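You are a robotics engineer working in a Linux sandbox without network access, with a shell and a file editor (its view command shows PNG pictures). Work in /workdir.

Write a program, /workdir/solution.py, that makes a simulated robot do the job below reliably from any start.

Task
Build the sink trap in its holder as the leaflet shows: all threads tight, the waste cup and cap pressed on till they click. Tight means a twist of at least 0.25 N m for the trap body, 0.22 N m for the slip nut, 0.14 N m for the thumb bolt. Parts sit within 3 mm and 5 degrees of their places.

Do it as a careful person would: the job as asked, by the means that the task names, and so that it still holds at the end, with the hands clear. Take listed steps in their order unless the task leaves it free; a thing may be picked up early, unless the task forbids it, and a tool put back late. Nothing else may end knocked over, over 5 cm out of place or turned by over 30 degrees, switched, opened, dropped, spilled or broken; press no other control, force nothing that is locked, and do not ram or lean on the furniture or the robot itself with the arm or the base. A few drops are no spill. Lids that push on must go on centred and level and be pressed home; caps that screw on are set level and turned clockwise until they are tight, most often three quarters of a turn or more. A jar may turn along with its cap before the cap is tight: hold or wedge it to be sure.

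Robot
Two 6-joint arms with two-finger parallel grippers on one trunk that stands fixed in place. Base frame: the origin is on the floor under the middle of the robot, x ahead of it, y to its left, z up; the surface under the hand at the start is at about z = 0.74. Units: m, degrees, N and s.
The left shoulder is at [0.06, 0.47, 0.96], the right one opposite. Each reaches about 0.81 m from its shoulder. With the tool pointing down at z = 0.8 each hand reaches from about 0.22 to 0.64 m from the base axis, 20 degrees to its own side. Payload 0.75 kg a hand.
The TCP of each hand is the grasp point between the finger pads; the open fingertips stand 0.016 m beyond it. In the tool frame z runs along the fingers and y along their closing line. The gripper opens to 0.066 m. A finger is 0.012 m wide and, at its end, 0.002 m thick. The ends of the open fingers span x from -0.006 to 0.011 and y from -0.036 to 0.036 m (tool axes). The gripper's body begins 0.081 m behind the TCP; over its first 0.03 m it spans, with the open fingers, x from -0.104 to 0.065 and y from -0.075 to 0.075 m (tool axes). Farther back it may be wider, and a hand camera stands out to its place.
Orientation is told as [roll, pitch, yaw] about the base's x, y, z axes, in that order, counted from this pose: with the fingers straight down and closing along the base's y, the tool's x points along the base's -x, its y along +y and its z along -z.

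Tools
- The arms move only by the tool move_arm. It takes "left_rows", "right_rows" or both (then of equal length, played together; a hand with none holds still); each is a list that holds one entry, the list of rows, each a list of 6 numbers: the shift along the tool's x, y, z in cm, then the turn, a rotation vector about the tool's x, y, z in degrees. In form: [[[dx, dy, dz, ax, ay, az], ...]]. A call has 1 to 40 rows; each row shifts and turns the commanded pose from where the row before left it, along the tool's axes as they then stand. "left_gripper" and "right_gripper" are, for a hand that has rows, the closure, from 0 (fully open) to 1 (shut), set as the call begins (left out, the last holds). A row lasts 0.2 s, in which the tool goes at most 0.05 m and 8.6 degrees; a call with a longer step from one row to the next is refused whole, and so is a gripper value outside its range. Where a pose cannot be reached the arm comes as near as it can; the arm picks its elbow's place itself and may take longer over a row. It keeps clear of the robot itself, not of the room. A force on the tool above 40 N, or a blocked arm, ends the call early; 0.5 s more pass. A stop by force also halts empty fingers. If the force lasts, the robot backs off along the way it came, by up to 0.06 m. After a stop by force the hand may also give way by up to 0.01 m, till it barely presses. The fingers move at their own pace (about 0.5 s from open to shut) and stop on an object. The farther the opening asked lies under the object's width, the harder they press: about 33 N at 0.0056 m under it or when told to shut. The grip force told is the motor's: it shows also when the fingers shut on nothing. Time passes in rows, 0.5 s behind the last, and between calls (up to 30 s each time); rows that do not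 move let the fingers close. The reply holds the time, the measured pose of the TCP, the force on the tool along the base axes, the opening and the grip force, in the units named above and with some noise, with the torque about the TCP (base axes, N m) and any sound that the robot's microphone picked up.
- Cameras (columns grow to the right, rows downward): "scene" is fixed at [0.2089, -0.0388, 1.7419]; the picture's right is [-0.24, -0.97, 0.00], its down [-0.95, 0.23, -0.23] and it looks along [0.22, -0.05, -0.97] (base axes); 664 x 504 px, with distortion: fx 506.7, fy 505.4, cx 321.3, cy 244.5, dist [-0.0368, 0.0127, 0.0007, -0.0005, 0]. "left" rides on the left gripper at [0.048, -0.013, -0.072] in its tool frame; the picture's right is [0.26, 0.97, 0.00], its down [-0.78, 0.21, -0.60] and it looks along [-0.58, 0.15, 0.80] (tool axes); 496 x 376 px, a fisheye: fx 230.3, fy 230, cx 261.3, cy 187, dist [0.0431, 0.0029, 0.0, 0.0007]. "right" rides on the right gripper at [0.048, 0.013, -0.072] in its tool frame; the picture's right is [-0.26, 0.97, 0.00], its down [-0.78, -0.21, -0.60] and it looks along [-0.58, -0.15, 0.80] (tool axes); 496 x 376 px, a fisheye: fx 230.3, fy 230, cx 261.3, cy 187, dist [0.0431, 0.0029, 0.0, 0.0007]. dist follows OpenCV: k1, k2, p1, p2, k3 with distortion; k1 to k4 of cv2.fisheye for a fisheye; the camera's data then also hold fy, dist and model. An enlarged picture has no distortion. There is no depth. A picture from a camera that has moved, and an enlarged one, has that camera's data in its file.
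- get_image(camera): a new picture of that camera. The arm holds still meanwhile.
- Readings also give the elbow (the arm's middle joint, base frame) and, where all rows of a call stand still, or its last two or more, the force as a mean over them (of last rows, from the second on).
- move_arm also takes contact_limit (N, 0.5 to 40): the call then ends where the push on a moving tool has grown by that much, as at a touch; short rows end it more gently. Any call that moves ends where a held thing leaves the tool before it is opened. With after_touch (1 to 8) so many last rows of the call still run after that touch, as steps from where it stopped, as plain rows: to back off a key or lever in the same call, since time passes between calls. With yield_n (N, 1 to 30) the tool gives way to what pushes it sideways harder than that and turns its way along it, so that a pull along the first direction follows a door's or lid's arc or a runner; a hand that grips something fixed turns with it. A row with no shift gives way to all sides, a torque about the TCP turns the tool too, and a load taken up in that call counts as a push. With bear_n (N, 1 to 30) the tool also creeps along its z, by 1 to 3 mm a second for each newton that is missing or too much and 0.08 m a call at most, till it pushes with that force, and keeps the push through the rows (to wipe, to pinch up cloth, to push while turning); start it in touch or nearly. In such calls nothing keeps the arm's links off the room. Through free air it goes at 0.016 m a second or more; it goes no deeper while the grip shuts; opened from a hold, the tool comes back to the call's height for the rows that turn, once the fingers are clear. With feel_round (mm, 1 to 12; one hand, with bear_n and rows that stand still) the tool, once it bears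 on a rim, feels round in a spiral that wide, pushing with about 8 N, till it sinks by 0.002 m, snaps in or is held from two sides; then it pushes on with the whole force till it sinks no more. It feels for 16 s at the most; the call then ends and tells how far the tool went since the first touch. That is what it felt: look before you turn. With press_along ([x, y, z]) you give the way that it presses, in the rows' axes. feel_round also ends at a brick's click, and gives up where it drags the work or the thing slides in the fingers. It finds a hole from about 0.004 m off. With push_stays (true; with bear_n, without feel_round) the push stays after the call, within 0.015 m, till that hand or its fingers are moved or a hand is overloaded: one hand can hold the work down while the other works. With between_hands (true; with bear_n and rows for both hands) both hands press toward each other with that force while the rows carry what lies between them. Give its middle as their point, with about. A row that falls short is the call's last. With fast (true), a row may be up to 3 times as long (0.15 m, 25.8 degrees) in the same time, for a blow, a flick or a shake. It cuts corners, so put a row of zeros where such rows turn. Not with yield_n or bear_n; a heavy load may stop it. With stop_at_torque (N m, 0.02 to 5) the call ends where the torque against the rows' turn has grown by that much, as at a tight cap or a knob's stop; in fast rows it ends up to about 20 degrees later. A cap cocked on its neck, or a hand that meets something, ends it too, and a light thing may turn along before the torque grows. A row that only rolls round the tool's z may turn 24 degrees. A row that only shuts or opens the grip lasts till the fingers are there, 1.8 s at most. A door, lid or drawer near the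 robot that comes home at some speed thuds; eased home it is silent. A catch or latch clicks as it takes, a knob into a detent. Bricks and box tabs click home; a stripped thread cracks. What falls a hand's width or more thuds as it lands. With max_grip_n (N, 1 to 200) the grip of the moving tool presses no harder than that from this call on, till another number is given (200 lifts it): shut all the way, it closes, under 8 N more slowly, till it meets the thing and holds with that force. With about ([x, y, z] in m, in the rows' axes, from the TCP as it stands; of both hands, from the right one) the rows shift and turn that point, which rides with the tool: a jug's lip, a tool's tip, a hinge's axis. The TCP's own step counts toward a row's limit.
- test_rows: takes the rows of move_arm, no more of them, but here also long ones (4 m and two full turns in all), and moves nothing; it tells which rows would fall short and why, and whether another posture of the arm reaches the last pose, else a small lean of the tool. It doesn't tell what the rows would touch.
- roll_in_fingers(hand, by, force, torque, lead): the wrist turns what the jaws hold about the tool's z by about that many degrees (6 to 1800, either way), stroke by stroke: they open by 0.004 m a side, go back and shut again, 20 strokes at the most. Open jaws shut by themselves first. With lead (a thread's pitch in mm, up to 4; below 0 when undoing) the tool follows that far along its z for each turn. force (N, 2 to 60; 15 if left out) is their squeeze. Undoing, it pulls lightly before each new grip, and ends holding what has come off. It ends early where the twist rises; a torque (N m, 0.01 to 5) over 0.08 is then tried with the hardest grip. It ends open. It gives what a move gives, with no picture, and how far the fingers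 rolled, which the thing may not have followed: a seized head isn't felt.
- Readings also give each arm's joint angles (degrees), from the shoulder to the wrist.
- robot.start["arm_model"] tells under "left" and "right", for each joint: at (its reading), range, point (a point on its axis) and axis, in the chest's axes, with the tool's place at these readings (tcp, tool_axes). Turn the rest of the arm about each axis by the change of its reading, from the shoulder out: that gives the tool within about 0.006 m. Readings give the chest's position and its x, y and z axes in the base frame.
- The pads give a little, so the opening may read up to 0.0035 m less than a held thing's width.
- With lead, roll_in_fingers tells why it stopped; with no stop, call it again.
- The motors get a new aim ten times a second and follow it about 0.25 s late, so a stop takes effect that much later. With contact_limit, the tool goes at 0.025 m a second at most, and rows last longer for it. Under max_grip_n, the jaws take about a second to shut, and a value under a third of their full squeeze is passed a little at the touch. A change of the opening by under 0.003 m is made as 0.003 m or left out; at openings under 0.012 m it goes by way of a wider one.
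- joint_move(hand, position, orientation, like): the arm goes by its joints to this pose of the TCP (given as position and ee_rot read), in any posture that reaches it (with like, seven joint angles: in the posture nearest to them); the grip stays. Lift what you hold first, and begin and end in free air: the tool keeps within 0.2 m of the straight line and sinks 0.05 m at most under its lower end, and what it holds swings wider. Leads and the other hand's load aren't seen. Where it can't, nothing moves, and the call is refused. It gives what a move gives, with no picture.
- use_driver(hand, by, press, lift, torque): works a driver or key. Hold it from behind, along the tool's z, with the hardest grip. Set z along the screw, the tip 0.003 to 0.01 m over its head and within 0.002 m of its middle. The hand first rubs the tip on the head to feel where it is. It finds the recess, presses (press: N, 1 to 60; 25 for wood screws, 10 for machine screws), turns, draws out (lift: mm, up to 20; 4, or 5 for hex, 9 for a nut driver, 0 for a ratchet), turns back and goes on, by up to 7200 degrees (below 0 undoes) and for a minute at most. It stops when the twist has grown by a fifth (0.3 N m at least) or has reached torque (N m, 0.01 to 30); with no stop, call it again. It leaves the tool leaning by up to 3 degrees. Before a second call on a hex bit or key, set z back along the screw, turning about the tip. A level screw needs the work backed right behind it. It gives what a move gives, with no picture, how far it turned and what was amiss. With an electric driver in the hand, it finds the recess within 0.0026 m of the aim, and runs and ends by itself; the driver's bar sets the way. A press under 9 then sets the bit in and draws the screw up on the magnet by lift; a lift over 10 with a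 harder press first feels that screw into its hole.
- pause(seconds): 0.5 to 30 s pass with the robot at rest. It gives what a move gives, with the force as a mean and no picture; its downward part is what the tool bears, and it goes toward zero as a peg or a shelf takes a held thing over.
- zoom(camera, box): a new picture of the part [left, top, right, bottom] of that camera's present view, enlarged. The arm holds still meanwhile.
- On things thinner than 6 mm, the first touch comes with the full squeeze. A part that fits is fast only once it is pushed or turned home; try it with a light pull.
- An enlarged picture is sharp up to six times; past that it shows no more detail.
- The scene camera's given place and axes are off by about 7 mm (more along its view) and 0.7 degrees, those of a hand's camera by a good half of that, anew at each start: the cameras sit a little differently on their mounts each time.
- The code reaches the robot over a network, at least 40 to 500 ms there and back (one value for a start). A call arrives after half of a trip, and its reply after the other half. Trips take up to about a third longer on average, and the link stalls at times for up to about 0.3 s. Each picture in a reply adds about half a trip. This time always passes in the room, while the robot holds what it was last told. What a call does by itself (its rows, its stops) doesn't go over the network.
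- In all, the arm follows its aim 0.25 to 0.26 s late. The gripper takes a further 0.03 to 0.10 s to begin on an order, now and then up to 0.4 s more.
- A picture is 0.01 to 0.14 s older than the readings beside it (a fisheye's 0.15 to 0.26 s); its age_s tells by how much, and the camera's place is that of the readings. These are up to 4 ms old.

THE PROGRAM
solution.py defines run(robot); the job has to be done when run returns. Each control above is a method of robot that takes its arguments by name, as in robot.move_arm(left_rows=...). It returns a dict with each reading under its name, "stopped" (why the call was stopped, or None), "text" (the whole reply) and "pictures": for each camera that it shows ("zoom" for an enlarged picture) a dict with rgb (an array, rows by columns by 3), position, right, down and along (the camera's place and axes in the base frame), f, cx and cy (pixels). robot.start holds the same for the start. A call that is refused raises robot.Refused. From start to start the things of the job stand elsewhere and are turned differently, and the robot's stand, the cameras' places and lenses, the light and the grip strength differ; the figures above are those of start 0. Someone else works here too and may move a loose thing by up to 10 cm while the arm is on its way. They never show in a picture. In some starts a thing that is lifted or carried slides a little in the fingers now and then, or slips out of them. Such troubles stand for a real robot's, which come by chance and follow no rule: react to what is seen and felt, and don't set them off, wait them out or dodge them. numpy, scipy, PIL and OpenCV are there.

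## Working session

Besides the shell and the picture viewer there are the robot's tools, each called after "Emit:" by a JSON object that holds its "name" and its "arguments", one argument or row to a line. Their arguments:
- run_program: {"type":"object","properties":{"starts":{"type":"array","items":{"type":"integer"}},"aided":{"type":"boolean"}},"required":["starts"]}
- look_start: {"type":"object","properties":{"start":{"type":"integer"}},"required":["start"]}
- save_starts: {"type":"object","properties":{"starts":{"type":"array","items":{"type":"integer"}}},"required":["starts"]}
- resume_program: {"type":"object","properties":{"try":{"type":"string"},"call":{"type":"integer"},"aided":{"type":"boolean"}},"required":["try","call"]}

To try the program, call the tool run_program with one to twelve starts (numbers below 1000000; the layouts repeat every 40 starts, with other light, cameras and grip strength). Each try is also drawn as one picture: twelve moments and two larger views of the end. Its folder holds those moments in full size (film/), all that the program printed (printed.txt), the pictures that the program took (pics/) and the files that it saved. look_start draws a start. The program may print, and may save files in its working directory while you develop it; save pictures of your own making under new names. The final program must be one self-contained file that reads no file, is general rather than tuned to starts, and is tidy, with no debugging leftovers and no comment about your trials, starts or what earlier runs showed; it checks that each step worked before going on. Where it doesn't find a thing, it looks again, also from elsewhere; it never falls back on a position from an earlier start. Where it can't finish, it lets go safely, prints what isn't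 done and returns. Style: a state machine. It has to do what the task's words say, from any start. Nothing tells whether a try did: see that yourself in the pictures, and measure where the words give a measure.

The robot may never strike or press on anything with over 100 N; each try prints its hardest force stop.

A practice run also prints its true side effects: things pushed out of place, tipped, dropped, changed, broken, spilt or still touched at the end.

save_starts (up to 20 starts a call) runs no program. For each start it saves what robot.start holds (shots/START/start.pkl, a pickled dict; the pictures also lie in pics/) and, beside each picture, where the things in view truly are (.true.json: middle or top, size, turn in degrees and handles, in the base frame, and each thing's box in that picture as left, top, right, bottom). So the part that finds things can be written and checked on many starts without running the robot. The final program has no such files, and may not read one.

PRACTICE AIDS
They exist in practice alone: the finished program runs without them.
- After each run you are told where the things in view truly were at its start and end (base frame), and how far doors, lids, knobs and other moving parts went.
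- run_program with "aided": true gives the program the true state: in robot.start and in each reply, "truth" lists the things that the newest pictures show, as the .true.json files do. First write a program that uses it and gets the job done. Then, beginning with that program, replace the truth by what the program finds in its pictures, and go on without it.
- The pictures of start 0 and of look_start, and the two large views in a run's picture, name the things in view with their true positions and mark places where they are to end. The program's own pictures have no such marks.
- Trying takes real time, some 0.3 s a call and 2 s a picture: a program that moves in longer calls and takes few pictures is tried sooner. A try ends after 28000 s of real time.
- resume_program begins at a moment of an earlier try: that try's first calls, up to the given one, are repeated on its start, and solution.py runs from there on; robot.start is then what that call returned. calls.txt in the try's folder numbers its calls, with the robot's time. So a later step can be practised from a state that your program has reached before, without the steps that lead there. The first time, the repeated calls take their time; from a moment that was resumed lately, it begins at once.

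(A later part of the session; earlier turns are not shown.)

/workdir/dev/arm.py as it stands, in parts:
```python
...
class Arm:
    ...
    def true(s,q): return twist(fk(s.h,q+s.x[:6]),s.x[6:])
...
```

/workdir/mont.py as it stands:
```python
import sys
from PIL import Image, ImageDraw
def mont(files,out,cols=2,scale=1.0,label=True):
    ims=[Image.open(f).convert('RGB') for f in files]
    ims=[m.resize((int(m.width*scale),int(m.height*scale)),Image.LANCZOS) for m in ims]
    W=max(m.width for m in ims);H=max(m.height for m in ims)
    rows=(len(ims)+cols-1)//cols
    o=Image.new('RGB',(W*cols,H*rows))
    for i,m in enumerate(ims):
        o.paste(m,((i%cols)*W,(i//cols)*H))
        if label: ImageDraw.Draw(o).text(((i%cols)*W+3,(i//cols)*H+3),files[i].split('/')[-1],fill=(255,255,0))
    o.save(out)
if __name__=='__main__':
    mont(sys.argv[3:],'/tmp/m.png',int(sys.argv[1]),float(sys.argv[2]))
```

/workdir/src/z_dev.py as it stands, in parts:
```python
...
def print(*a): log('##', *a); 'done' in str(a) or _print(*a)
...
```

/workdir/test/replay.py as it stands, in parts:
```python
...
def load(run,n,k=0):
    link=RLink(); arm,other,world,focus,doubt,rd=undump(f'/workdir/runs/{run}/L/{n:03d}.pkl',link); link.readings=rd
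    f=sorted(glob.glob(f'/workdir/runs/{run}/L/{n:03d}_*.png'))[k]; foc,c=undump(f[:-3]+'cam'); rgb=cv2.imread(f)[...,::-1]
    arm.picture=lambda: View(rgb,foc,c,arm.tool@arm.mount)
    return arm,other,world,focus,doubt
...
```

View /tmp/m.png

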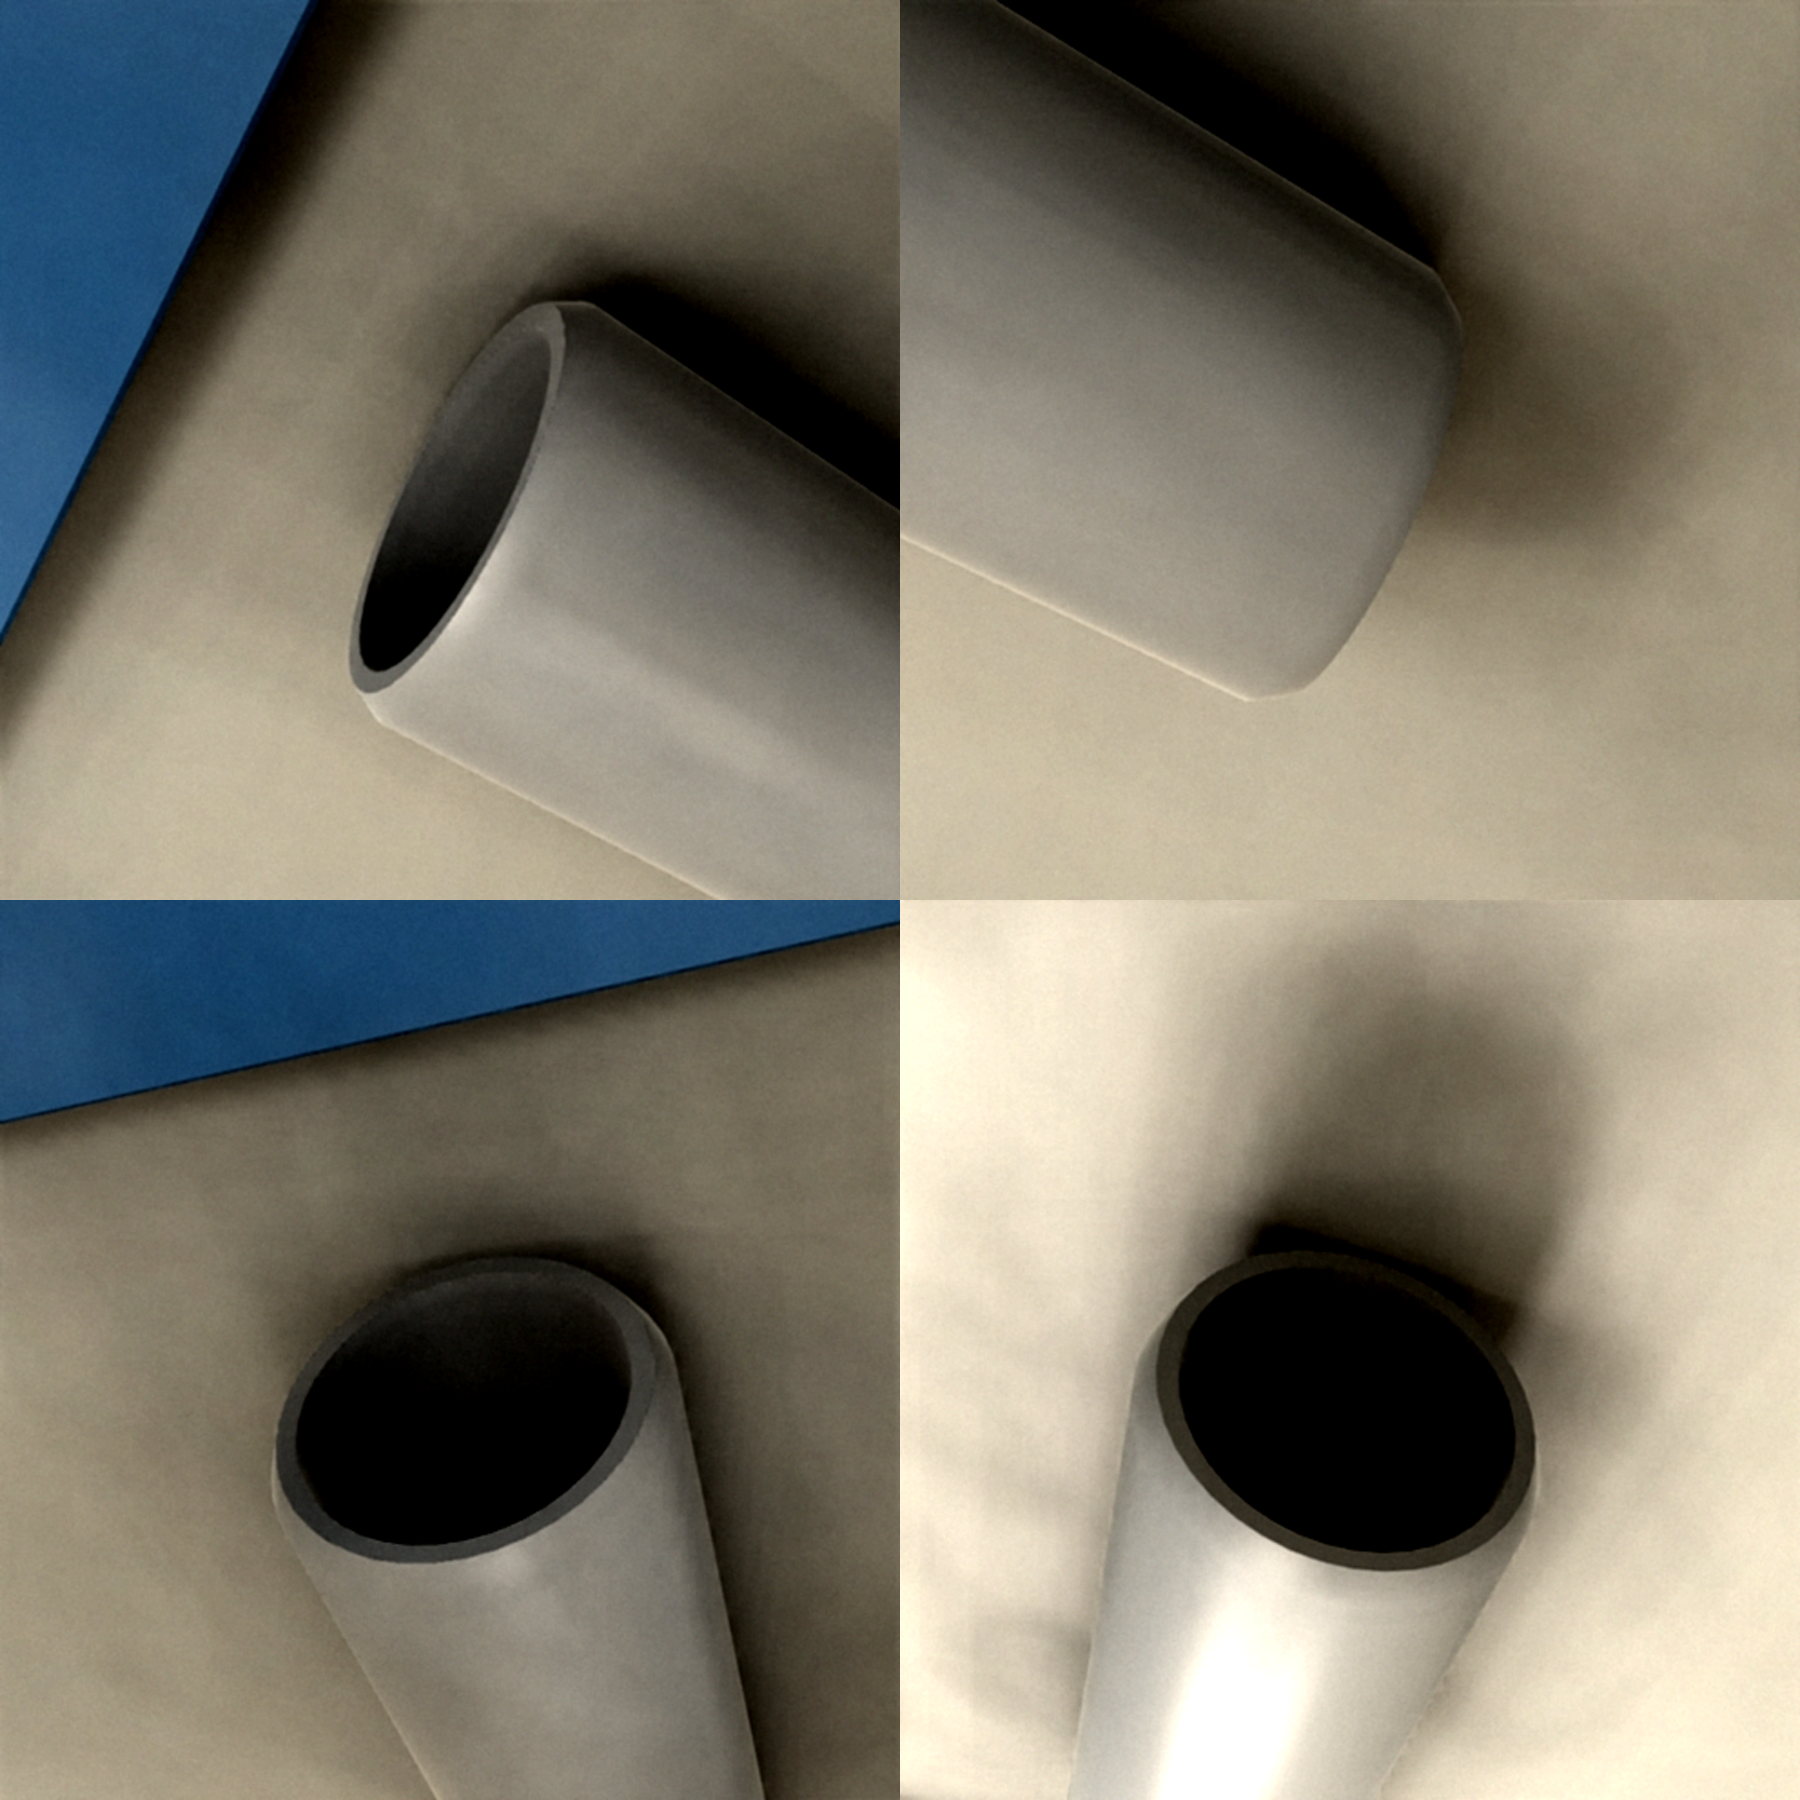

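```bash
cd /workdir; for s in 14 19; do grep -a -A2 "^plan \[dip tube" runs/034_start$s/out.txt | grep -a "pick"; done; python3 - <<'E'
import json,glob
for s in (14,18,19,25):
    T=json.load(open(glob.glob(f'/workdir/shots/{s}/pics/*scene*.true.json')[0])); T=T if isinstance(T,list) else T['things']
    print(s,[(t['name'],t['centre'],t['yaw']) for t in T if t['name'] in('dip tube','trap holder')])
E
for d in runs/034_start*; do echo == $d; grep -a "^## \|STOP\|SOUND\|^END" $d/out.txt | grep -av ": done" | cut -c1-200| head -24; done
```

```text
  pick left 60 cost 2.6 at [ 358.8  170.7  755.6] tilt 90 
  pick right 52 cost 1.9 at [ 317.7  266.3  756.1] tilt 90 
  pick left 60 cost 2.8 at [ 383.8  263.7  756.3] tilt 90 
14 [('dip tube', [0.357, 0.217, 0.756], 179.0), ('trap holder', [0.503, -0.115, 0.762], -90.0)]
18 [('dip tube', [0.402, 0.318, 0.756], -178.0), ('trap holder', [0.503, -0.015, 0.762], -90.0)]
19 [('dip tube', [0.386, 0.22, 0.756], -92.0), ('trap holder', [0.503, -0.115, 0.762], -90.0)]
25 [('dip tube', [0.485, 0.217, 0.756], 1.0), ('trap holder', [0.503, -0.115, 0.762], -90.0)]
== runs/034_start0
## trap body: it is not where it was
## trap body: it is not seen to sit right
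   SOUND 447 ['heard: snap']
   SOUND 773 ['heard: snap']
## The sink trap is built.
END 1540.4 real 4283
== runs/034_start14
## trap body: it is not where it was
   STOP 227 move_arm ["left joints allow a turn about the tool's z of: [250.0, -90.0]", 'stopped in row 5 (left hand): the held thing left the tool; the commanded pose is now the measured one']
## dip tube: the left arm was stopped: stopped in row 5 (left hand): the held thing left the tool; the commanded pose is now the measured one
   STOP 485 move_arm ["right joints allow a turn about the tool's z of: [190.0, -150.0]", 'stops so far: 1, the hardest at 42 N', 'stopped in row 6 (right hand): the force on the tool passed its limit
## waste cup: the right arm was stopped: stopped in row 6 (right hand): the force on the tool passed its limit at 42 N (the readings are from after the stop); the commanded pose is now the measured on
## waste cup: it does not click
   STOP 546 move_arm ["right joints allow a turn about the tool's z of: [230.0, -110.0]", 'stops so far: 2, the hardest at 42 N', 'stopped in row 4 (right hand): the force on the tool passed its limit
## waste cup: the right arm was stopped: stopped in row 4 (right hand): the force on the tool passed its limit at 42 N (the readings are from after the stop); the commanded pose is now the measured on
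   STOP 576 move_arm ["right joints allow a turn about the tool's z of: [230.0, -110.0]", 'stops so far: 3, the hardest at 44 N', 'stopped in row 4 (right hand): the force on the tool passed its limit
## waste cup: the right arm was stopped: stopped in row 4 (right hand): the force on the tool passed its limit at 44 N (the readings are from after the stop); the commanded pose is now the measured on
   STOP 605 move_arm ["right joints allow a turn about the tool's z of: [230.0, -110.0]", 'stops so far: 4, the hardest at 44 N', 'stopped in row 4 (right hand): the force on the tool passed its limit
## waste cup: the right arm was stopped: stopped in row 4 (right hand): the force on the tool passed its limit at 44 N (the readings are from after the stop); the commanded pose is now the measured on
   STOP 634 move_arm ["right joints allow a turn about the tool's z of: [230.0, -110.0]", 'stops so far: 5, the hardest at 44 N', 'stopped in row 4 (right hand): the force on the tool passed its limit
## waste cup: the right arm was stopped: stopped in row 4 (right hand): the force on the tool passed its limit at 41 N (the readings are from after the stop); the commanded pose is now the measured on
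   STOP 664 move_arm ["right joints allow a turn about the tool's z of: [230.0, -110.0]", 'stops so far: 6, the hardest at 44 N', 'stopped in row 4 (right hand): the force on the tool passed its limit
## waste cup: the right arm was stopped: stopped in row 4 (right hand): the force on the tool passed its limit at 43 N (the readings are from after the stop); the commanded pose is now the measured on
   STOP 694 move_arm ["right joints allow a turn about the tool's z of: [100.0, -240.0]", 'stops so far: 7, the hardest at 44 N', 'stopped in row 5 (right hand): the force on the tool passed its limit
## waste cup: the right arm was stopped: stopped in row 5 (right hand): the force on the tool passed its limit at 42 N (the readings are from after the stop); the commanded pose is now the measured on
   STOP 723 move_arm ["right joints allow a turn about the tool's z of: [230.0, -110.0]", 'stops so far: 8, the hardest at 44 N', 'stopped in row 4 (right hand): the force on the tool passed its limit
## waste cup: the right arm was stopped: stopped in row 4 (right hand): the force on the tool passed its limit at 42 N (the readings are from after the stop); the commanded pose is now the measured on
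   STOP 752 move_arm ["right joints allow a turn about the tool's z of: [230.0, -110.0]", 'stops so far: 9, the hardest at 44 N', 'stopped in row 4 (right hand): the force on the tool passed its limit
## waste cup: the right arm was stopped: stopped in row 4 (right hand): the force on the tool passed its limit at 43 N (the readings are from after the stop); the commanded pose is now the measured on
## Not done: waste cup, upper sealing ring, waste strainer, thumb bolt, waste cap
END 1377.2 real 3255
== runs/034_start15
   SOUND 418 ['heard: snap']
   SOUND 772 ['heard: snap']
## The sink trap is built.
END 1738.0 real 4737
== runs/034_start19
## waste cup: it does not click
   STOP 512 move_arm ["right joints allow a turn about the tool's z of: [230.0, -110.0]", 'stops so far: 1, the hardest at 42 N', 'stopped in row 4 (right hand): the force on the tool passed its limit
## waste cup: the right arm was stopped: stopped in row 4 (right hand): the force on the tool passed its limit at 42 N (the readings are from after the stop); the commanded pose is now the measured on
   STOP 537 move_arm ["right joints allow a turn about the tool's z of: [230.0, -110.0]", 'stops so far: 2, the hardest at 42 N', 'stopped in row 5 (right hand): the force on the tool passed its limit
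## waste cup: the right arm was stopped: stopped in row 5 (right hand): the force on the tool passed its limit at 42 N (the readings are from after the stop); the commanded pose is now the measured on
   STOP 564 move_arm ["right joints allow a turn about the tool's z of: [230.0, -110.0]", 'stops so far: 3, the hardest at 42 N', 'stopped in row 4 (right hand): the force on the tool passed its limit
## waste cup: the right arm was stopped: stopped in row 4 (right hand): the force on the tool passed its limit at 42 N (the readings are from after the stop); the commanded pose is now the measured on
   STOP 590 move_arm ["right joints allow a turn about the tool's z of: [230.0, -110.0]", 'stops so far: 4, the hardest at 42 N', 'stopped in row 4 (right hand): the force on the tool passed its limit
## waste cup: the right arm was stopped: stopped in row 4 (right hand): the force on the tool passed its limit at 42 N (the readings are from after the stop); the commanded pose is now the measured on
   STOP 616 move_arm ["right joints allow a turn about the tool's z of: [230.0, -110.0]", 'stops so far: 5, the hardest at 42 N', 'stopped in row 4 (right hand): the force on the tool passed its limit
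## waste cup: the right arm was stopped: stopped in row 4 (right hand): the force on the tool passed its limit at 42 N (the readings are from after the stop); the commanded pose is now the measured on
   STOP 642 move_arm ["right joints allow a turn about the tool's z of: [100.0, -240.0]", 'stops so far: 6, the hardest at 43 N', 'stopped in row 4 (right hand): the force on the tool passed its limit
## waste cup: the right arm was stopped: stopped in row 4 (right hand): the force on the tool passed its limit at 43 N (the readings are from after the stop); the commanded pose is now the measured on
   STOP 670 move_arm ["right joints allow a turn about the tool's z of: [230.0, -110.0]", 'stops so far: 7, the hardest at 44 N', 'stopped in row 4 (right hand): the force on the tool passed its limit
## waste cup: the right arm was stopped: stopped in row 4 (right hand): the force on the tool passed its limit at 44 N (the readings are from after the stop); the commanded pose is now the measured on
   STOP 696 move_arm ["right joints allow a turn about the tool's z of: [100.0, -240.0]", 'stops so far: 8, the hardest at 44 N', 'stopped in row 5 (right hand): the force on the tool passed its limit
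## waste cup: the right arm was stopped: stopped in row 5 (right hand): the force on the tool passed its limit at 43 N (the readings are from after the stop); the commanded pose is now the measured on
   STOP 720 move_arm ["right joints allow a turn about the tool's z of: [230.0, -110.0]", 'stops so far: 9, the hardest at 44 N', 'stopped in row 4 (right hand): the force on the tool passed its limit
## waste cup: the right arm was stopped: stopped in row 4 (right hand): the force on the tool passed its limit at 44 N (the readings are from after the stop); the commanded pose is now the measured on
## Not done: waste cup, upper sealing ring, waste strainer, thumb bolt, waste cap
END 1691.5 real 3756
== runs/034_start2
   STOP 180 move_arm ["left joints allow a turn about the tool's z of: [230.0, -110.0]", 'stopped in row 1 (left hand): the held thing left the tool; the commanded pose is now the measured one']
## trap body: the left arm was stopped: stopped in row 1 (left hand): the held thing left the tool; the commanded pose is now the measured one
## red washer: the fingers closed to 12 mm on it
   SOUND 564 ['heard: snap']
## upper sealing ring: it is not seen to sit right
## upper sealing ring: it is not seen to sit right
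## upper sealing ring: the fingers closed to 4 mm on it
## upper sealing ring: the fingers closed to 6 mm on it
## upper sealing ring: the fingers closed to 4 mm on it
## upper sealing ring: the fingers closed to 5 mm on it
## upper sealing ring: the fingers closed to 5 mm on it
## upper sealing ring: the fingers closed to 0 mm on it
## upper sealing ring: the fingers closed to 5 mm on it
## upper sealing ring: the fingers closed to 6 mm on it
## Not done: upper sealing ring, waste strainer, thumb bolt, waste cap
END 1473.1 real 3357
== runs/034_start26
   SOUND 400 ['heard: snap']
   SOUND 830 ['heard: snap']
## The sink trap is built.
END 1473.8 real 4331
== runs/034_start3
   SOUND 452 ['heard: snap']
   SOUND 804 ['heard: snap']
## The sink trap is built.
END 1641.2 real 4558
== runs/034_start31
## trap body: no hand can take it from where it lies
## trap body: no hand can take it from where it lies
## trap body: no hand can take it from where it lies
## trap body: no hand can take it from where it lies
## trap body: no hand can take it from where it lies
## trap body: no hand can take it from where it lies
## trap body: no hand can take it from where it lies
## trap body: no hand can take it from where it lies
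## trap body: no hand can take it from where it lies
## trap body: no hand can take it from where it lies
## Not done: trap body, dip tube, red washer, slip nut, waste cup, upper sealing ring, waste strainer, thumb bolt, waste cap
END 277.9 real 794
== runs/034_start33
   SOUND 498 ['heard: snap']
   SOUND 822 ['heard: snap']
## The sink trap is built.
END 1522.4 real 4605
== runs/034_start4
   SOUND 459 ['heard: snap']
## upper sealing ring: it is not seen to sit right
   SOUND 972 ['heard: snap']
## The sink trap is built.
END 1881.3 real 5120
== runs/034_start5
   SOUND 459 ['heard: snap']
   SOUND 794 ['heard: snap']
## The sink trap is built.
END 1670.2 real 4704
== runs/034_start9
## waste cup: it is not where it was
   SOUND 447 ['heard: snap']
## thumb bolt: it does not go in
   SOUND 931 ['heard: snap']
## The sink trap is built.
END 1861.2 real 5095
```

```bash
cd /workdir; grep -a -B22 -A12 "STOP 227" runs/034_start14/out.txt | cut -c1-170; echo; grep -a -B22 -A22 "STOP 180" runs/034_start2/out.txt | cut -c1-170
```

```text
    squeeze#194 w38.8 gf16.9
   stroke#196 t444.8 turned 995 Mz 12 truth 10.0 0.841
  look36 r q0.83 st0.86 d0.1° [ 0.3 -0.1 -0.1] focus0.79 [ 0.  -0.9  0.4] 0° err[-0.8 -0.8 -0. ] tilt 0/0 0.3s
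    squeeze#199 w38.2 gf32.0
   stroke#215 t468.9 turned 1095 Mz 11 11 13 13 9 9 7 7 7 7 1 12 8 18 50 truth -88.0 0.84
    glide#217 z173.1 [ 0.4  0.2 -1.8] 0.2° F[ 0.3  0.3 -0.5]
inspect [trap body] call 217 t473.0 real 1281 cpu 109
  look37 r q0.85 st0.85 d0.2° [ 0.2  0.1  0.1] focus0.79 [-1.6  0.9  2.3] 2° err[-2.2 -0.3  1.9] tilt 1/0 0.4s
  sits True [-0.9  0.1 60.3] level 58.0 tilt 1.0
tick_off [trap body] call 218 t473.0 real 1283 cpu 109
## trap body: done
plan [dip tube] call 218 t473.0 real 1283 cpu 109
  pick left 60 cost 2.6 at [ 358.8  170.7  755.6] tilt 90 
take [dip tube] call 218 t473.0 real 1284 cpu 110
    travel#219 r 1 to[ -9.  -9. 106.   2.  73. -10.] off[-0.2 -0.2  0.1 -0.   0.1  0. ]
    travel#220 l 1 to[-11.  23. 117. -43.  55. -83.] off[ 0.1  0.3 -0.1 -0.2  0.   0.3]
  look38 l q0.85 st0.00 d0.4° [-0.2 -1.1 -0.8] focus0.85 [-0.3 -0.2  0.1] 3° err[-0.3 -0.4 -0.3] tilt 90/90 0.2s
    glide#222 z30.5 [-1.4  0.1 -0.6] 0.4° F[-0.8  0.8 -1. ]
  look39 l q0.84 st0.00 d0.1° [ 0.1  0.1 -0.1] focus0.84 [-0.1 -0.   0.1] 0° err[-0.4 -0.5  0.1] tilt 90/90 0.2s
    glide#224 z19.0 [-0.2 -0.3  0.7] 0.2° F[-0.3  0.5 -0.3]
    glide#225 z8.7 [ 0.6  0.3  0.5] 0.2° F[-0.1  0.6 -1. ]
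    squeeze#226 w30.6 gf32.5
   STOP 227 move_arm ["left joints allow a turn about the tool's z of: [250.0, -90.0]", 'stopped in row 5 (left hand): the held thing left the tool; the commanded pose is
## dip tube: the left arm was stopped: stopped in row 5 (left hand): the held thing left the tool; the commanded pose is now the measured one
recover [dip tube] call 228 t496.1 real 1321 cpu 110
    glide#230 z98.4 [ 0.4  0.5  0.7] 0.4° F[ 0.2  0.4 -1.3]
survey [dip tube] call 230 t500.1 real 1326 cpu 110
    travel#231 l 1 to[  9.  -9. 106.  -2.  73.  10.] off[ 0.2 -0.2 -0.2  0.1  0.2  0.1]
    dip tube err[-0.7  0.  -0.1] tilt 90/90
    red washer err[ 0.   0.1  0.5] tilt 0/0
    slip nut err[ 0.   0.  -0.1] tilt 0/0
    waste cup err[-0.1 -0.1  0.9] tilt 1/0
    upper sealing ring err[-0.1 -0.   0.3] tilt 0/0
    waste strainer err[ 0.1  0.1  0.5] tilt 0/0
    thumb bolt err[ 0.1  0.1 -0.5] tilt 89/89

    glide#148 z127.3 [ 0.6  1.3 -2. ] 0.2° F[-0.4  3.  -0.2]
    glide#149 z131.5 [ 1.5 -0.1  2.2] 0.4° F[ 4.3 -4.9 -0.3]
    glide#150 z129.4 [ 0.3 -0.3  0.1] 0.1° F[-1.6  2.1 -0.9]
    squeeze#151 w38.9 gf17.9
   stroke#153 t294.5 turned 175 Mz 18 truth 109.0 0.846
  look29 l q0.75 st0.73 d0.1° [-0.3  0.5 -1.2] focus0.71 [ 1.  -0.1 -0.2] 0° err[ 0.9 -1.5  0.4] tilt 0/0 0.5s
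    glide#156 z130.0 [-0.6 -0.7  1.3] 0.2° F[-2.9  2.5 -0.1]
    squeeze#157 w38.9 gf17.7
   stroke#159 t306.8 turned 245 Mz 14 truth 40.0 0.846
    squeeze#161 w38.6 gf19.3
   stroke#163 t316.4 turned 315 Mz 9 truth -29.0 0.845
  look30 l q0.72 st0.71 d0.0° [ 0.1 -0.2  0.1] focus0.68 [ 0.  -0.1 -0.7] 3° err[-0.4 -0.1  0.2] tilt 0/0 0.5s
    glide#166 z126.2 [-0.1  0.  -1.3] 0.1° F[-2.3  3.5 -0.8]
    squeeze#167 w38.6 gf17.9
   stroke#169 t328.2 turned 385 Mz 15 truth -99.0 0.845
    glide#171 z126.1 [ 0.2 -0.1 -1.4] 0.2° F[-0.2 -0.5 -0.5]
    squeeze#172 w38.3 gf18.6
   stroke#174 t339.2 turned 455 Mz 12 truth -168.0 0.844
  look31 l q0.72 st0.73 d0.1° [ 0.  -0.3 -0.4] focus0.65 [ 0.1 -0.7 -0.3] 13° err[-0.3 -1.3  0.4] tilt 0/0 0.5s
    glide#177 z122.5 [-0.1 -0.5 -4.1] 0.3° F[ 0.5 -0.5 -1. ]
    glide#178 z123.0 [-0.4 -0.6 -3.6] 0.4° F[ 2.9 -3.1 -0.4]
    glide#179 z123.7 [-0.6 -0.2 -2.9] 0.3° F[ 1.  -1.5 -1.3]
   STOP 180 move_arm ["left joints allow a turn about the tool's z of: [230.0, -110.0]", 'stopped in row 1 (left hand): the held thing left the tool; the commanded pose i
## trap body: the left arm was stopped: stopped in row 1 (left hand): the held thing left the tool; the commanded pose is now the measured one
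recover [trap body] call 181 t350.2 real 969 cpu 93
    glide#183 z165.2 [ 2.   0.5 -3.1] 0.2° F[ 2.7 -3.6 -0.2]
survey [trap body] call 183 t354.3 real 975 cpu 93
    travel#184 l 1 to[  9.  -9. 106.  -2.  73.  10.] off[-0.1 -0.3  0.4  0.3 -0.4 -0.6]
    trap body MISSING
    dip tube err[-1.  -2.9  0.4] tilt 1/0
    red washer err[-0.  -1.3  1.6] tilt 8/0
    slip nut err[-0.4 -1.8 -0.1] tilt 1/0
    waste cup err[-0.8 -1.2  0.7] tilt 1/0
    upper sealing ring err[-0.6 -0.9  0.2] tilt 0/0
    waste strainer err[-0.4 -1.1  0.5] tilt 0/0
    thumb bolt err[-0.2 -0.1 -0.4] tilt 90/90
    waste cap err[-0.1  0.1 -0.6] tilt 16/16
plan [trap body] call 193 t360.4 real 1000 cpu 97
inspect [trap body] call 193 t360.4 real 1000 cpu 97
    travel#194 l 1 to[-44.  38.  63.  -0.  47.   3.] off[ 0.4  0.3 -0.1  0.1  0.1 -0. ]
  look32 l q0.80 st0.78 d0.0° [-0.2  1.2  0.3] focus0.79 [-1.5  0.4  1.7] 4° err[-1.6  1.   2. ] tilt 1/0 0.6s
  sits True [-0.7  0.5 64.3] level 62.6 tilt 1.2
screw [trap body] call 195 t371.1 real 1011 cpu 98
    travel#196 l 1 to[  9.  -9. 106.  -2.  73.  10.] off[-0.4  0.  -0.4  0.4 -0.2 -0.4]
  sweep right 44 0 start 85 span 80 cost 5.6
```

```bash
cd /workdir; grep -a -n "waste cap err\|^## \|^[a-z_]* \[" runs/034_start2/out.txt | cut -c1-110 | sed -n 1,140p | grep -a "cap err\|##\|screw\|insert"
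```

```text
15:    waste cap err[ 252.5  485.2    2. ] tilt 0/17
35:insert [sediment cup] call 32 t82.0 real 307 cpu 72
65:## sediment cup: done
78:insert [lower sealing ring] call 66 t146.1 real 432 cpu 77
112:## lower sealing ring: done
125:insert [trap body] call 101 t204.4 real 569 cpu 84
150:screw [trap body] call 121 t237.9 real 678 cpu 87
188:## trap body: the left arm was stopped: stopped in row 1 (left hand): the held thing left the tool; the co
201:    waste cap err[-0.1  0.1 -0.6] tilt 16/16
207:screw [trap body] call 195 t371.1 real 1011 cpu 98
261:## trap body: done
277:insert [dip tube] call 290 t552.0 real 1472 cpu 104
310:## dip tube: done
326:## red washer: the fingers closed to 12 mm on it
337:    waste cap err[ 14.9  11.1   0.4] tilt 16/16
350:insert [red washer] call 348 t655.0 real 1707 cpu 111
386:## red washer: done
401:insert [slip nut] call 387 t724.6 real 1842 cpu 115
439:screw [slip nut] call 418 t776.2 real 1972 cpu 117
514:## slip nut: done
529:insert [waste cup] call 547 t1023.9 real 2519 cpu 124
556:## waste cup: done
571:insert [upper sealing ring] call 578 t1081.3 real 2641 cpu 130
601:## upper sealing ring: it is not seen to sit right
608:    waste cap err[ 14.9  11.1   0.4] tilt 16/16
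624:insert [upper sealing ring] call 623 t1158.1 real 2796 cpu 139
649:## upper sealing ring: it is not seen to sit right
656:    waste cap err[ 14.9  11.1   0.4] tilt 16/16
669:## upper sealing ring: the fingers closed to 4 mm on it
677:    waste cap err[ 14.9  11.1   0.4] tilt 16/16
691:## upper sealing ring: the fingers closed to 6 mm on it
699:    waste cap err[ 14.9  11.1   0.4] tilt 16/16
711:## upper sealing ring: the fingers closed to 4 mm on it
719:    waste cap err[ 14.9  11.1   0.4] tilt 16/16
734:## upper sealing ring: the fingers closed to 5 mm on it
742:    waste cap err[ 14.9  11.1   0.4] tilt 16/16
756:## upper sealing ring: the fingers closed to 5 mm on it
764:    waste cap err[ 14.9  11.1   0.4] tilt 16/15
779:## upper sealing ring: the fingers closed to 0 mm on it
787:    waste cap err[ 14.9  11.1   0.4] tilt 16/15
801:## upper sealing ring: the fingers closed to 5 mm on it
809:    waste cap err[ 14.9  11.1   0.4] tilt 16/15
822:## upper sealing ring: the fingers closed to 6 mm on it
826:## Not done: upper sealing ring, waste strainer, thumb bolt, waste cap
```

```bash
cd /workdir; awk '/^plan \[upper sealing/{f=1} f{print}' runs/034_start2/out.txt | grep -av "^    [a-z ]* err\[\|travel" | cut -c1-150 | head -120
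```

```text
plan [upper sealing ring] call 567 t1060.1 real 2608 cpu 128
  pick right 36 cost 0.3 at [ 522.5 -144.2  755.3] tilt 0 
take [upper sealing ring] call 567 t1060.1 real 2608 cpu 128
  look85 r q0.75 st0.65 d0.4° [-0.9  0.9 -1.7] focus0.77 [ 1.  -0.5 -0.5] 1° err[15.4  8.6 -0.3] tilt 1/0 0.6s
    glide#570 z35.5 [-0.2 -0.5  0.1] 0.4° F[ 0.4  0.3 -1.2]
  look86 r q0.80 st0.82 d0.1° [ 0.3  0.4 -0.1] focus0.78 [-0.3  0.2  0. ] 2° err[15.1  8.7 -0.2] tilt 1/0 0.4s
    glide#572 z22.7 [-1.6  0.7  0.5] 0.3° F[ 0.1  0.3 -0.1]
    glide#573 z21.4 [-0.2 -0.4 -0.9] 0.2° F[-0.2 -0.2 -0.8]
    glide#574 z13.1 [ 1.1 -0.6  0.5] 0.3° F[ 1.2  1.4  0.1]
    glide#575 z13.0 [ 0.4  0.1  0.5] 0.2° F[-0.8 -1.3 -0.6]
    squeeze#576 w2.9 gf33.3
    glide#577 z46.1 [-1.2  0.8 -0.5] 0.3° F[ 2.8  4.4 -0.8]
   load87 q0.77 w2.9 [-2.5 -0.1  1.6] [-0.8  0.8 -1.9] err[ 14.9   9.3   0. ] tilt 4/4
insert [upper sealing ring] call 578 t1081.3 real 2641 cpu 130
  look88 r q0.68 st0.64 d0.3° [ 0.2 -1.8  0.9] top err[ 16.    7.9   0.3] tilt 1/0 0.2s
   load88 q0.75 w2.9 [-0.7 -0.1  0.4] [-0.1  0.1 -0.2] err[ 16.6   8.5   1.7] tilt 1/1
    glide#581 z225.8 [-0.2 -0.9 -4.9] 0.6° F[-2.7 -1.9 -2.8]
    glide#582 z231.9 [ 1.3  0.9  1.3] 0.2° F[ 2.8  2.3  0.9]
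    glide#583 z229.4 [-0.7  0.3 -1.2] 0.2° F[ 0.2  1.3 -0.4]
  look89 r q0.68 st0.65 d0.1° [ 0.4  0.2  0.9] top err[16.2  8.5 -0.1] tilt 0/0 0.2s
   load89 q0.72 w2.9 [-0.3 -0.   0.2] [-0.1  0.1 -0. ] err[ 16.5   9.2   0.5] tilt 1/1
    glide#585 z221.2 [ 0.1  0.4 -1.2] 0.3° F[ 4.9  4.2  0.9]
    glide#586 z220.1 [-0.6  0.2 -2.3] 0.3° F[ 1.9  1.8  0.3]
    glide#587 z220.6 [-0.5  0.1 -1.9] 0.3° F[ 1.1  0.7  0. ]
  look90 r q0.69 st0.66 d0.0° [ 0.1  0.1 -0.3] top err[ 16.3   8.2   0.4] tilt 0/0 0.2s
   load90 q0.73 w2.9 [-0.2  0.   0.1] [ 0.  -0.  -0.3] err[ 16.7   8.4   0.5] tilt 1/0
    glide#589 z219.9 [-0.4 -0.3 -2.9] 0.2° F[ 4.6  4.6  0.4]
    glide#590 z219.5 [-0.4 -0.1 -3.3] 0.2° F[ 4.   4.1  1.3]
    glide#591 z220.2 [-1.  -1.2 -2.6] 0.4° F[-2.4 -2.4 -2.2]
    glide#592 z221.6 [-0.1 -1.  -1.1] 0.2° F[ 2.9  2.8  0.7]
    glide#593 z217.4 [-1.4 -0.4 -2.3] 0.2° F[-2.5 -2.8 -1.5]
    glide#595 z268.7 [-1.9 -0.1 -0.3] 0.2° F[ 2.4  0.8  0.5]
inspect [upper sealing ring] call 595 t1111.4 real 2709 cpu 133
  look91 r q0.69 st0.65 d0.1° [-0.2 -0.1 -0.5] focus0.71 [ 2.5 -0.   1.4] 3° err[ 17.8   9.    0.1] tilt 3/3 0.5s
  sits False [  2.2  -0.5 210.9] level 209.4 tilt 2.4
  look92 r q0.71 st0.67 d0.1° [ 0.5  0.4 -0.1] focus0.72 [ 2.5 -0.5  0.2] 4° err[18.1  9.1 -1.2] tilt 4/3 0.5s
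  sits False [  2.3  -0.  209.5] level 209.4 tilt 3.5
  look93 l q0.75 st0.72 d0.2° [ 0.7  0.3 -0.7] focus0.73 [ 2.7 -1.3 -0.1] 4° err[18.5  7.7 -1.5] tilt 4/3 0.5s
  sits False [  3.3  -2.4 209.3] level 209.4 tilt 4.0
## upper sealing ring: it is not seen to sit right
recover [upper sealing ring] call 601 t1126.0 real 2730 cpu 135
survey [upper sealing ring] call 601 t1126.0 real 2730 cpu 135
plan [upper sealing ring] call 611 t1132.2 real 2750 cpu 137
  pick right 44 cost 0.4 at [570.7 -21.5 957.6] tilt 4 
take [upper sealing ring] call 611 t1132.2 real 2750 cpu 137
  look94 r q0.72 st0.68 d0.4° [-0.5  2.4 -0.1] focus0.76 [-0.3  3.2 -0.2] 1° err[18.2 10.9 -1.7] tilt 4/3 0.5s
    glide#614 z238.2 [-0.  -1.3  0.5] 0.2° F[-1.2 -2.5 -1.2]
  look95 r q0.70 st0.66 d0.1° [ 0.4 -0.1  0.2] focus0.74 [ 0.  -0.1  0.7] 1° err[18.2 10.9 -1. ] tilt 3/3 0.6s
    glide#616 z225.7 [ 0.5 -1.5 -0.6] 0.2° F[ 0.2 -0.9 -1.8]
    glide#617 z225.7 [-0.2 -0.5 -0.6] 0.3° F[-2.5 -3.1 -1.2]
    glide#618 z218.9 [ 2.9 -0.7  1.4] 0.3° F[-2.5 -2.7 -0.9]
    glide#619 z217.0 [ 1.  -0.8 -0.5] 0.3° F[-2.8 -3.5 -2.2]
    glide#620 z217.9 [ 0.8 -0.1  0.4] 0.1° F[-3.4 -3.5 -1.7]
    squeeze#621 w2.6 gf33.2
    glide#622 z245.8 [ 0.3 -0.  -6.8] 0.5° F[ 4.8  5.8  2. ]
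   load96 q0.78 w2.6 [-0.6 -2.6 -0.1] [-1.5 -0.5 -0.8] err[ 18.1  10.4   0.3] tilt 3/4
insert [upper sealing ring] call 623 t1158.1 real 2796 cpu 139
    glide#625 z246.5 [-0.9 -0.1 -1. ] 0.3° F[-3.1 -2.2 -2. ]
  look97 r q0.69 st0.65 d0.1° [-0.5  0.6  0.3] top err[ 16.3  10.    0.4] tilt 0/0 0.4s
   load97 q0.73 w2.6 [ 0.2 -0.1 -0.2] [-0.1 -0.1 -0. ] err[ 17.6  11.2   0.1] tilt 0/0
    glide#627 z228.1 [-0.  -0.4 -1.6] 0.4° F[-4.1 -3.1 -0.8]
  look98 r q0.72 st0.70 d0.0° [-0.1 -0.   0. ] top err[ 16.6  10.3   0.1] tilt 0/0 0.2s
   load98 q0.70 w2.3 [ 0.4  0.7 -0.5] [ 1.5  0.1  1.1] err[ 17.9  11.3   0.3] tilt 1/2
    glide#629 z234.4 [ 1.4  0.9  2.7] 0.3° F[ 1.2  0.6 -0.6]
    glide#630 z228.9 [ 0.1 -0.9 -2.7] 0.3° F[-1.1 -0.8 -0.8]
    glide#631 z230.0 [-0.1 -0.2 -1.6] 0.2° F[ 3.2  2.7  1.1]
    glide#632 z223.9 [ 0.3 -0.2  0.2] 0.2° F[ 1.5  2.2  0.1]
  look99 r q0.72 st0.70 d0.1° [ 0.1 -0.   0.4] top err[ 16.5  10.3   0.2] tilt 0/0 0.2s
   load99 q0.71 w2.3 [-0.2 -0.1  0.2] [ 0.1  0.1 -0.1] err[ 17.9  11.    0.2] tilt 0/1
    glide#634 z220.2 [-1.  -1.  -0.5] 0.3° F[-3.3 -2.4 -0.7]
    glide#636 z264.4 [-0.7  0.7 -2.4] 0.2° F[-1.  -0.3 -1.8]
inspect [upper sealing ring] call 636 t1181.5 real 2843 cpu 142
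  look100 r q0.71 st0.68 d0.0° [ 0.1  0.2 -0.3] focus0.67 [-0.5 -0.3  0.5] 6° err[17.9 12.  -1. ] tilt 5/4 0.5s
  sits False [   0.1    0.6  209.7] level 209.4 tilt 4.5
  look101 r q0.72 st0.69 d0.1° [-0.2 -0.3 -0.2] focus0.72 [ 0.9  0.8 -1.3] 3° err[18.7 12.1 -2.5] tilt 4/4 0.6s
  sits False [   0.7    0.2  208.4] level 209.4 tilt 3.7
  look102 r q0.69 st0.64 d0.1° [ 0.5  0.  -0.2] focus0.70 [-0.6 -0.7 -0.1] 6° err[17.6 11.5 -1.6] tilt 6/4 0.5s
  sits False [ -0.6  -0.3 209. ] level 209.4 tilt 6.1
## upper sealing ring: it is not seen to sit right
recover [upper sealing ring] call 641 t1189.4 real 2856 cpu 144
survey [upper sealing ring] call 641 t1189.4 real 2856 cpu 144
plan [upper sealing ring] call 651 t1195.1 real 2878 cpu 147
  pick right 44 cost 0.8 at [566.7 -18.  957.5] tilt 6 
take [upper sealing ring] call 651 t1195.1 real 2878 cpu 147
  look103 r q0.70 st0.65 d0.3° [-0.2  0.7  0.5] focus0.72 [ 1.   0.9  0.7] 10° err[18.4 12.2 -0.9] tilt 4/4 0.7s
    glide#654 z232.4 [-0.4  2.6 -1.5] 0.2° F[ 0.7  2.4 -0.2]
  look104 r q0.70 st0.66 d0.0° [ 0.6  0.1 -0.4] focus0.76 [ 0.  -0.1  0.6] 2° err[18.4 12.1 -0.3] tilt 5/4 0.7s
    glide#656 z223.5 [-0.7  0.2 -0.5] 0.2° F[-1.2 -0.5 -0.4]
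    glide#657 z217.2 [-0.8 -0.7  1.1] 0.3° F[-3.1 -3.  -2.7]
    glide#658 z213.6 [-0.1  0.1 -2.5] 0.3° F[ 0.7 -1.  -0.9]
    glide#659 z214.8 [-0.3  0.1 -1.3] 0.1° F[ 0.3  0.   0. ]
    squeeze#660 w4.3 gf33.1
## upper sealing ring: the fingers closed to 4 mm on it
recover [upper sealing ring] call 660 t1222.1 real 2924 cpu 149
    glide#662 z254.8 [-0.8 -0.8 -2.3] 0.1° F[-0.4 -0.9  0. ]
survey [upper sealing ring] call 662 t1226.3 real 2930 cpu 149
plan [upper sealing ring] call 672 t1231.8 real 2951 cpu 152
  pick right 36 cost 0.3 at [567.7 -17.2 958.8] tilt 5 
take [upper sealing ring] call 672 t1231.8 real 2952 cpu 152
  look105 r q0.72 st0.68 d0.1° [-0.2 -1.4  0.2] focus0.82 [ 0.8  0.6 -1.9] 6° err[17.3 10.8 -0.2] tilt 1/0 0.7s
    glide#675 z242.6 [ 1.3 -2.1  4.2] 0.3° F[ 0.5  1.   0.6]
  look106 r q0.73 st0.69 d0.2° [-0.2 -0.6  0. ] focus0.81 [-0.  -0.2 -0. ] 1° err[17.3 10.6 -0.2] tilt 1/0 0.7s
    glide#677 z223.0 [ 0.7 -0.2 -2. ] 0.3° F[ 4.3  4.   1.1]
    glide#678 z216.7 [-0.6 -0.5  1.5] 0.2° F[-3.9 -3.  -1.9]
    glide#679 z217.5 [ 0.7  0.1  2.3] 0.2° F[-4.1 -3.3 -1.6]
    glide#680 z219.1 [ 1.   0.7  4. ] 0.2° F[ 0.9  0.4  0.7]
    glide#681 z215.0 [ 0.6  0.6 -0.2] 0.1° F[ 4.3  3.3  1.4]
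    squeeze#682 w5.8 gf32.9
## upper sealing ring: the fingers closed to 6 mm on it
recover [upper sealing ring] call 682 t1255.3 real 2981 cpu 154
    glide#684 z265.2 [-0.5 -0.  -1.7] 0.2° F[-1.9 -2.  -2.1]
survey [upper sealing ring] call 684 t1259.5 real 2987 cpu 154
plan [upper sealing ring] call 694 t1264.4 real 3008 cpu 157
  pick right 44 cost 0.7 at [568.5 -16.7 956.9] tilt 1 
take [upper sealing ring] call 694 t1264.4 real 3009 cpu 157
  look107 r q0.70 st0.65 d0.3° [-0.   1.7 -0.1] focus0.80 [-0.   1.3 -0.5] 1° err[18.2 11.9 -0.7] tilt 1/0 0.6s
    glide#697 z234.4 [ 0.7 -2.  -0.9] 0.3° F[-1.  -1.1 -1.3]
  look108 r q0.69 st0.65 d0.1° [ 0.2 -0.4  0.1] focus0.73 [ 0.6  1.   0.5] 1° err[18.9 12.9 -0.2] tilt 2/0 0.6s
    glide#699 z224.4 [ 0.3 -1.3 -0.2] 0.3° F[ 0.3  0.6 -0.4]
    glide#700 z217.5 [ 0.1  0.9  1.7] 0.2° F[ 1.7  0.2 -0.6]
```

```bash
cd /workdir; sed -n 290,352p runs/034_start2/out.txt | cut -c1-150
```

```text
    glide#300 z214.5 [-1.1  0.1  1.4] 0.2° F[-3.6  2.4 -1.4]
    glide#301 z215.2 [-0.3 -0.4  2.2] 0.3° F[ 0.3 -0.9  0. ]
    glide#302 z215.6 [ 0.   0.2  2.5] 0.3° F[-4.2  4.2 -1.6]
    glide#303 z213.9 [ 0.7 -0.3  0.9] 0.2° F[ 3.4 -3.1  1.3]
    glide#304 z204.3 [ 0.9  1.   0.2] 0.3° F[-1.7  0.7 -0.4]
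    glide#305 z191.0 [-0.4  1.  -1.1] 0.1° F[ 1.3 -0.4 -0.9]
    glide#306 z178.9 [ 1.2 -0.2 -1.1] 0.3° F[ 3.6 -2.7  0.6]
    glide#307 z176.4 [-0.7 -1.2  2.4] 0.2° F[-4.   3.2 -1.1]
    glide#309 z222.5 [-1.   0.6  0.6] 0.1° F[-1.3 -0.3 -0.5]
inspect [dip tube] call 309 t586.4 real 1557 cpu 106
  look46 l q0.77 st0.70 d0.1° [ 0.1 -0.3  0.3] focus0.80 [-2.1  1.1  0.1] 4° err[-0.1 -1.1  0.5] tilt 3/0 0.3s
  sits False [-2.1  1.2 91.1] level 91.0 tilt 3.6
    travel#311 l 1 to[-44.  37.  60.   0.  50.   2.] off[-0.  -0.2  0.2  0.2  0.1  0.1]
  look47 l q0.80 st0.74 d0.1° [-0.   0.2 -0.4] focus0.84 [-2.3  1.1 -0. ] 4° err[ 0.  -1.2  0.3] tilt 4/0 0.3s
  sits False [-2.2  1.2 91. ] level 91.0 tilt 4.0
    travel#313 l 1 to[  9.  -9. 106.  -2.  73.  10.] off[-0.3 -0.8  0.4  0.2 -0.3 -0.4]
    travel#314 r 1 to[46. 35. 62. -9. 52. 23.] off[-0.   0.2 -0.2 -0.4  0.3  0.2]
  look48 r q0.75 st0.62 d0.1° [-0.1 -0.6  0.4] focus0.80 [-3.6 -1.7 -0. ] 5° err[-0.8 -1.   0.3] tilt 4/0 0.3s
  sits True [-3.2 -1.7 90.9] level 91.0 tilt 3.9
tick_off [dip tube] call 315 t600.0 real 1580 cpu 107
## dip tube: done
plan [red washer] call 315 t600.0 real 1580 cpu 107
  pick right 44 cost 0.3 at [409.6 -66.7 749.2] tilt 8 
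take [red washer] call 315 t600.0 real 1580 cpu 107
    travel#316 r 1 to[  32.   39.   89.   48.   55. -115.] off[-0.1 -0.1 -0.5 -0.   0.2  0.1]
  look49 r q0.77 st0.71 d0.3° [-0.8  1.  -0.8] focus0.81 [-1.1  2.6 -1.2] 10° err[-0.6  1.1  0.4] tilt 2/0 0.3s
    glide#318 z29.8 [ 2.5 -0.7  2.6] 0.3° F[ 0.2  1.   0.5]
  look50 r q0.79 st0.78 d0.1° [-0.2 -0.1  0.1] focus0.81 [-0.2  0.3 -0.1] 2° err[-0.9  1.4  0.4] tilt 0/0 0.3s
    glide#320 z17.5 [ 4.3 -1.2  1.6] 0.5° F[ 3.1  1.7 -0.1]
    glide#321 z17.0 [ 3.8 -1.1  1. ] 0.7° F[ 4.1  2.3  0.4]
    glide#322 z16.9 [ 3.7 -0.5  1. ] 0.9° F[ 7.   4.5 -1.6]
    glide#323 z9.2 [ 2.1 -0.7  1.8] 0.2° F[ 2.5 -0.4  0.7]
    glide#324 z9.1 [ 2.4 -0.7  1.7] 0.3° F[-1.2 -0.9  1.2]
    glide#325 z9.1 [ 2.3 -0.4  1.7] 0.5° F[ 4.4  0.7  3.6]
    glide#326 z9.1 [ 2.2 -0.5  1.7] 0.3° F[ 3.3  0.2  3.8]
    squeeze#327 w11.9 gf32.9
## red washer: the fingers closed to 12 mm on it
recover [red washer] call 327 t624.0 real 1647 cpu 108
    glide#329 z48.6 [-1.2 -0.7 -4.9] 0.5° F[ 2.   1.  -1.4]
survey [red washer] call 329 t628.1 real 1653 cpu 108
    travel#330 r 1 to[ -9.  -9. 106.   2.  73. -10.] off[ 0.2  0.   0.5  0.3 -0.4  0.1]
    red washer err[ 16.2  11.8   0.5] tilt 0/0
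    slip nut err[17.6 10.2 -0.1] tilt 1/0
    waste cup err[ 14.2   6.8   0.7] tilt 1/0
    upper sealing ring err[ 14.4   9.1   0.2] tilt 0/0
    waste strainer err[ 12.6   7.9   0.5] tilt 0/0
    thumb bolt err[14.9 12.2 -0.4] tilt 90/90
    waste cap err[ 14.9  11.1   0.4] tilt 16/16
plan [red washer] call 339 t634.2 real 1676 cpu 110
  pick left 44 cost 0.8 at [418.5 -32.4 748. ] tilt 0 
take [red washer] call 339 t634.2 real 1676 cpu 110
    travel#340 l 1 to[ -73.   49.   72.   53.   56. -102.] off[ 0.1  0.4 -0.5  0.4  0.3 -0. ]
  look51 l q0.63 st0.60 d0.7° [ 7.2  4.6 -0.2] focus0.84 [-6.2 -8.9 -0.3] 1° err[ 9.9  2.9  0.2] tilt 1/0 0.3s
    glide#342 z27.7 [ 1.  -0.8  0.8] 0.3° F[ 1.8 -3.1 -0.6]
  look52 l q0.59 st0.55 d0.2° [-0.4  0.9 -1.8] focus0.88 [-1.4  1.2 -0.7] 0° err[ 8.6  4.2 -0.5] tilt 1/0 0.3s
    glide#344 z13.9 [ 0.5  1.3 -1. ] 0.2° F[ 1.3 -4.5 -1.8]
    glide#345 z6.9 [ 0.7  0.4  0.5] 0.2° F[ 1.  -4.9 -0.4]
    squeeze#346 w38.6 gf33.1
    glide#347 z47.3 [ 0.1  0.9 -1.6] 0.4° F[-1.5  2.3 -0.9]
   load53 q0.81 w38.6 [-0.1  0.6  0.1] [ 0.5  0.4 -0.8] err[ 7.9  4.4 -1.5] tilt 1/0
insert [red washer] call 348 t655.0 real 1707 cpu 111
    travel#349 l 2 to[-44.  42.  50. -10.  43.  15.] off[-0.   0.   0.3  0.1 -0.2 -0.5]
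  look54 l q0.70 st0.60 d0.5° [ 7.1  4.1  3. ] top err[ 15.3   8.2   0.4] tilt 1/0 0.3s
```

```bash
cd /workdir; python3 mont.py 3 1.2 runs/034_start2/L/d49.jpg runs/034_start2/L/d50.jpg runs/034_start2/L/d51.jpg; ls runs/034_start2 runs/034_start2/film | head -40
```

```text
runs/034_start2:
L
calls.txt
film
film.png
out.txt
pics
printed.txt
solution.py

runs/034_start2/film:
00_0s.png
01_69s.png
02_110s.png
03_181s.png
04_259s.png
05_361s.png
06_503s.png
07_697s.png
08_909s.png
09_1126s.png
10_1316s.png
11_1473s.png
```

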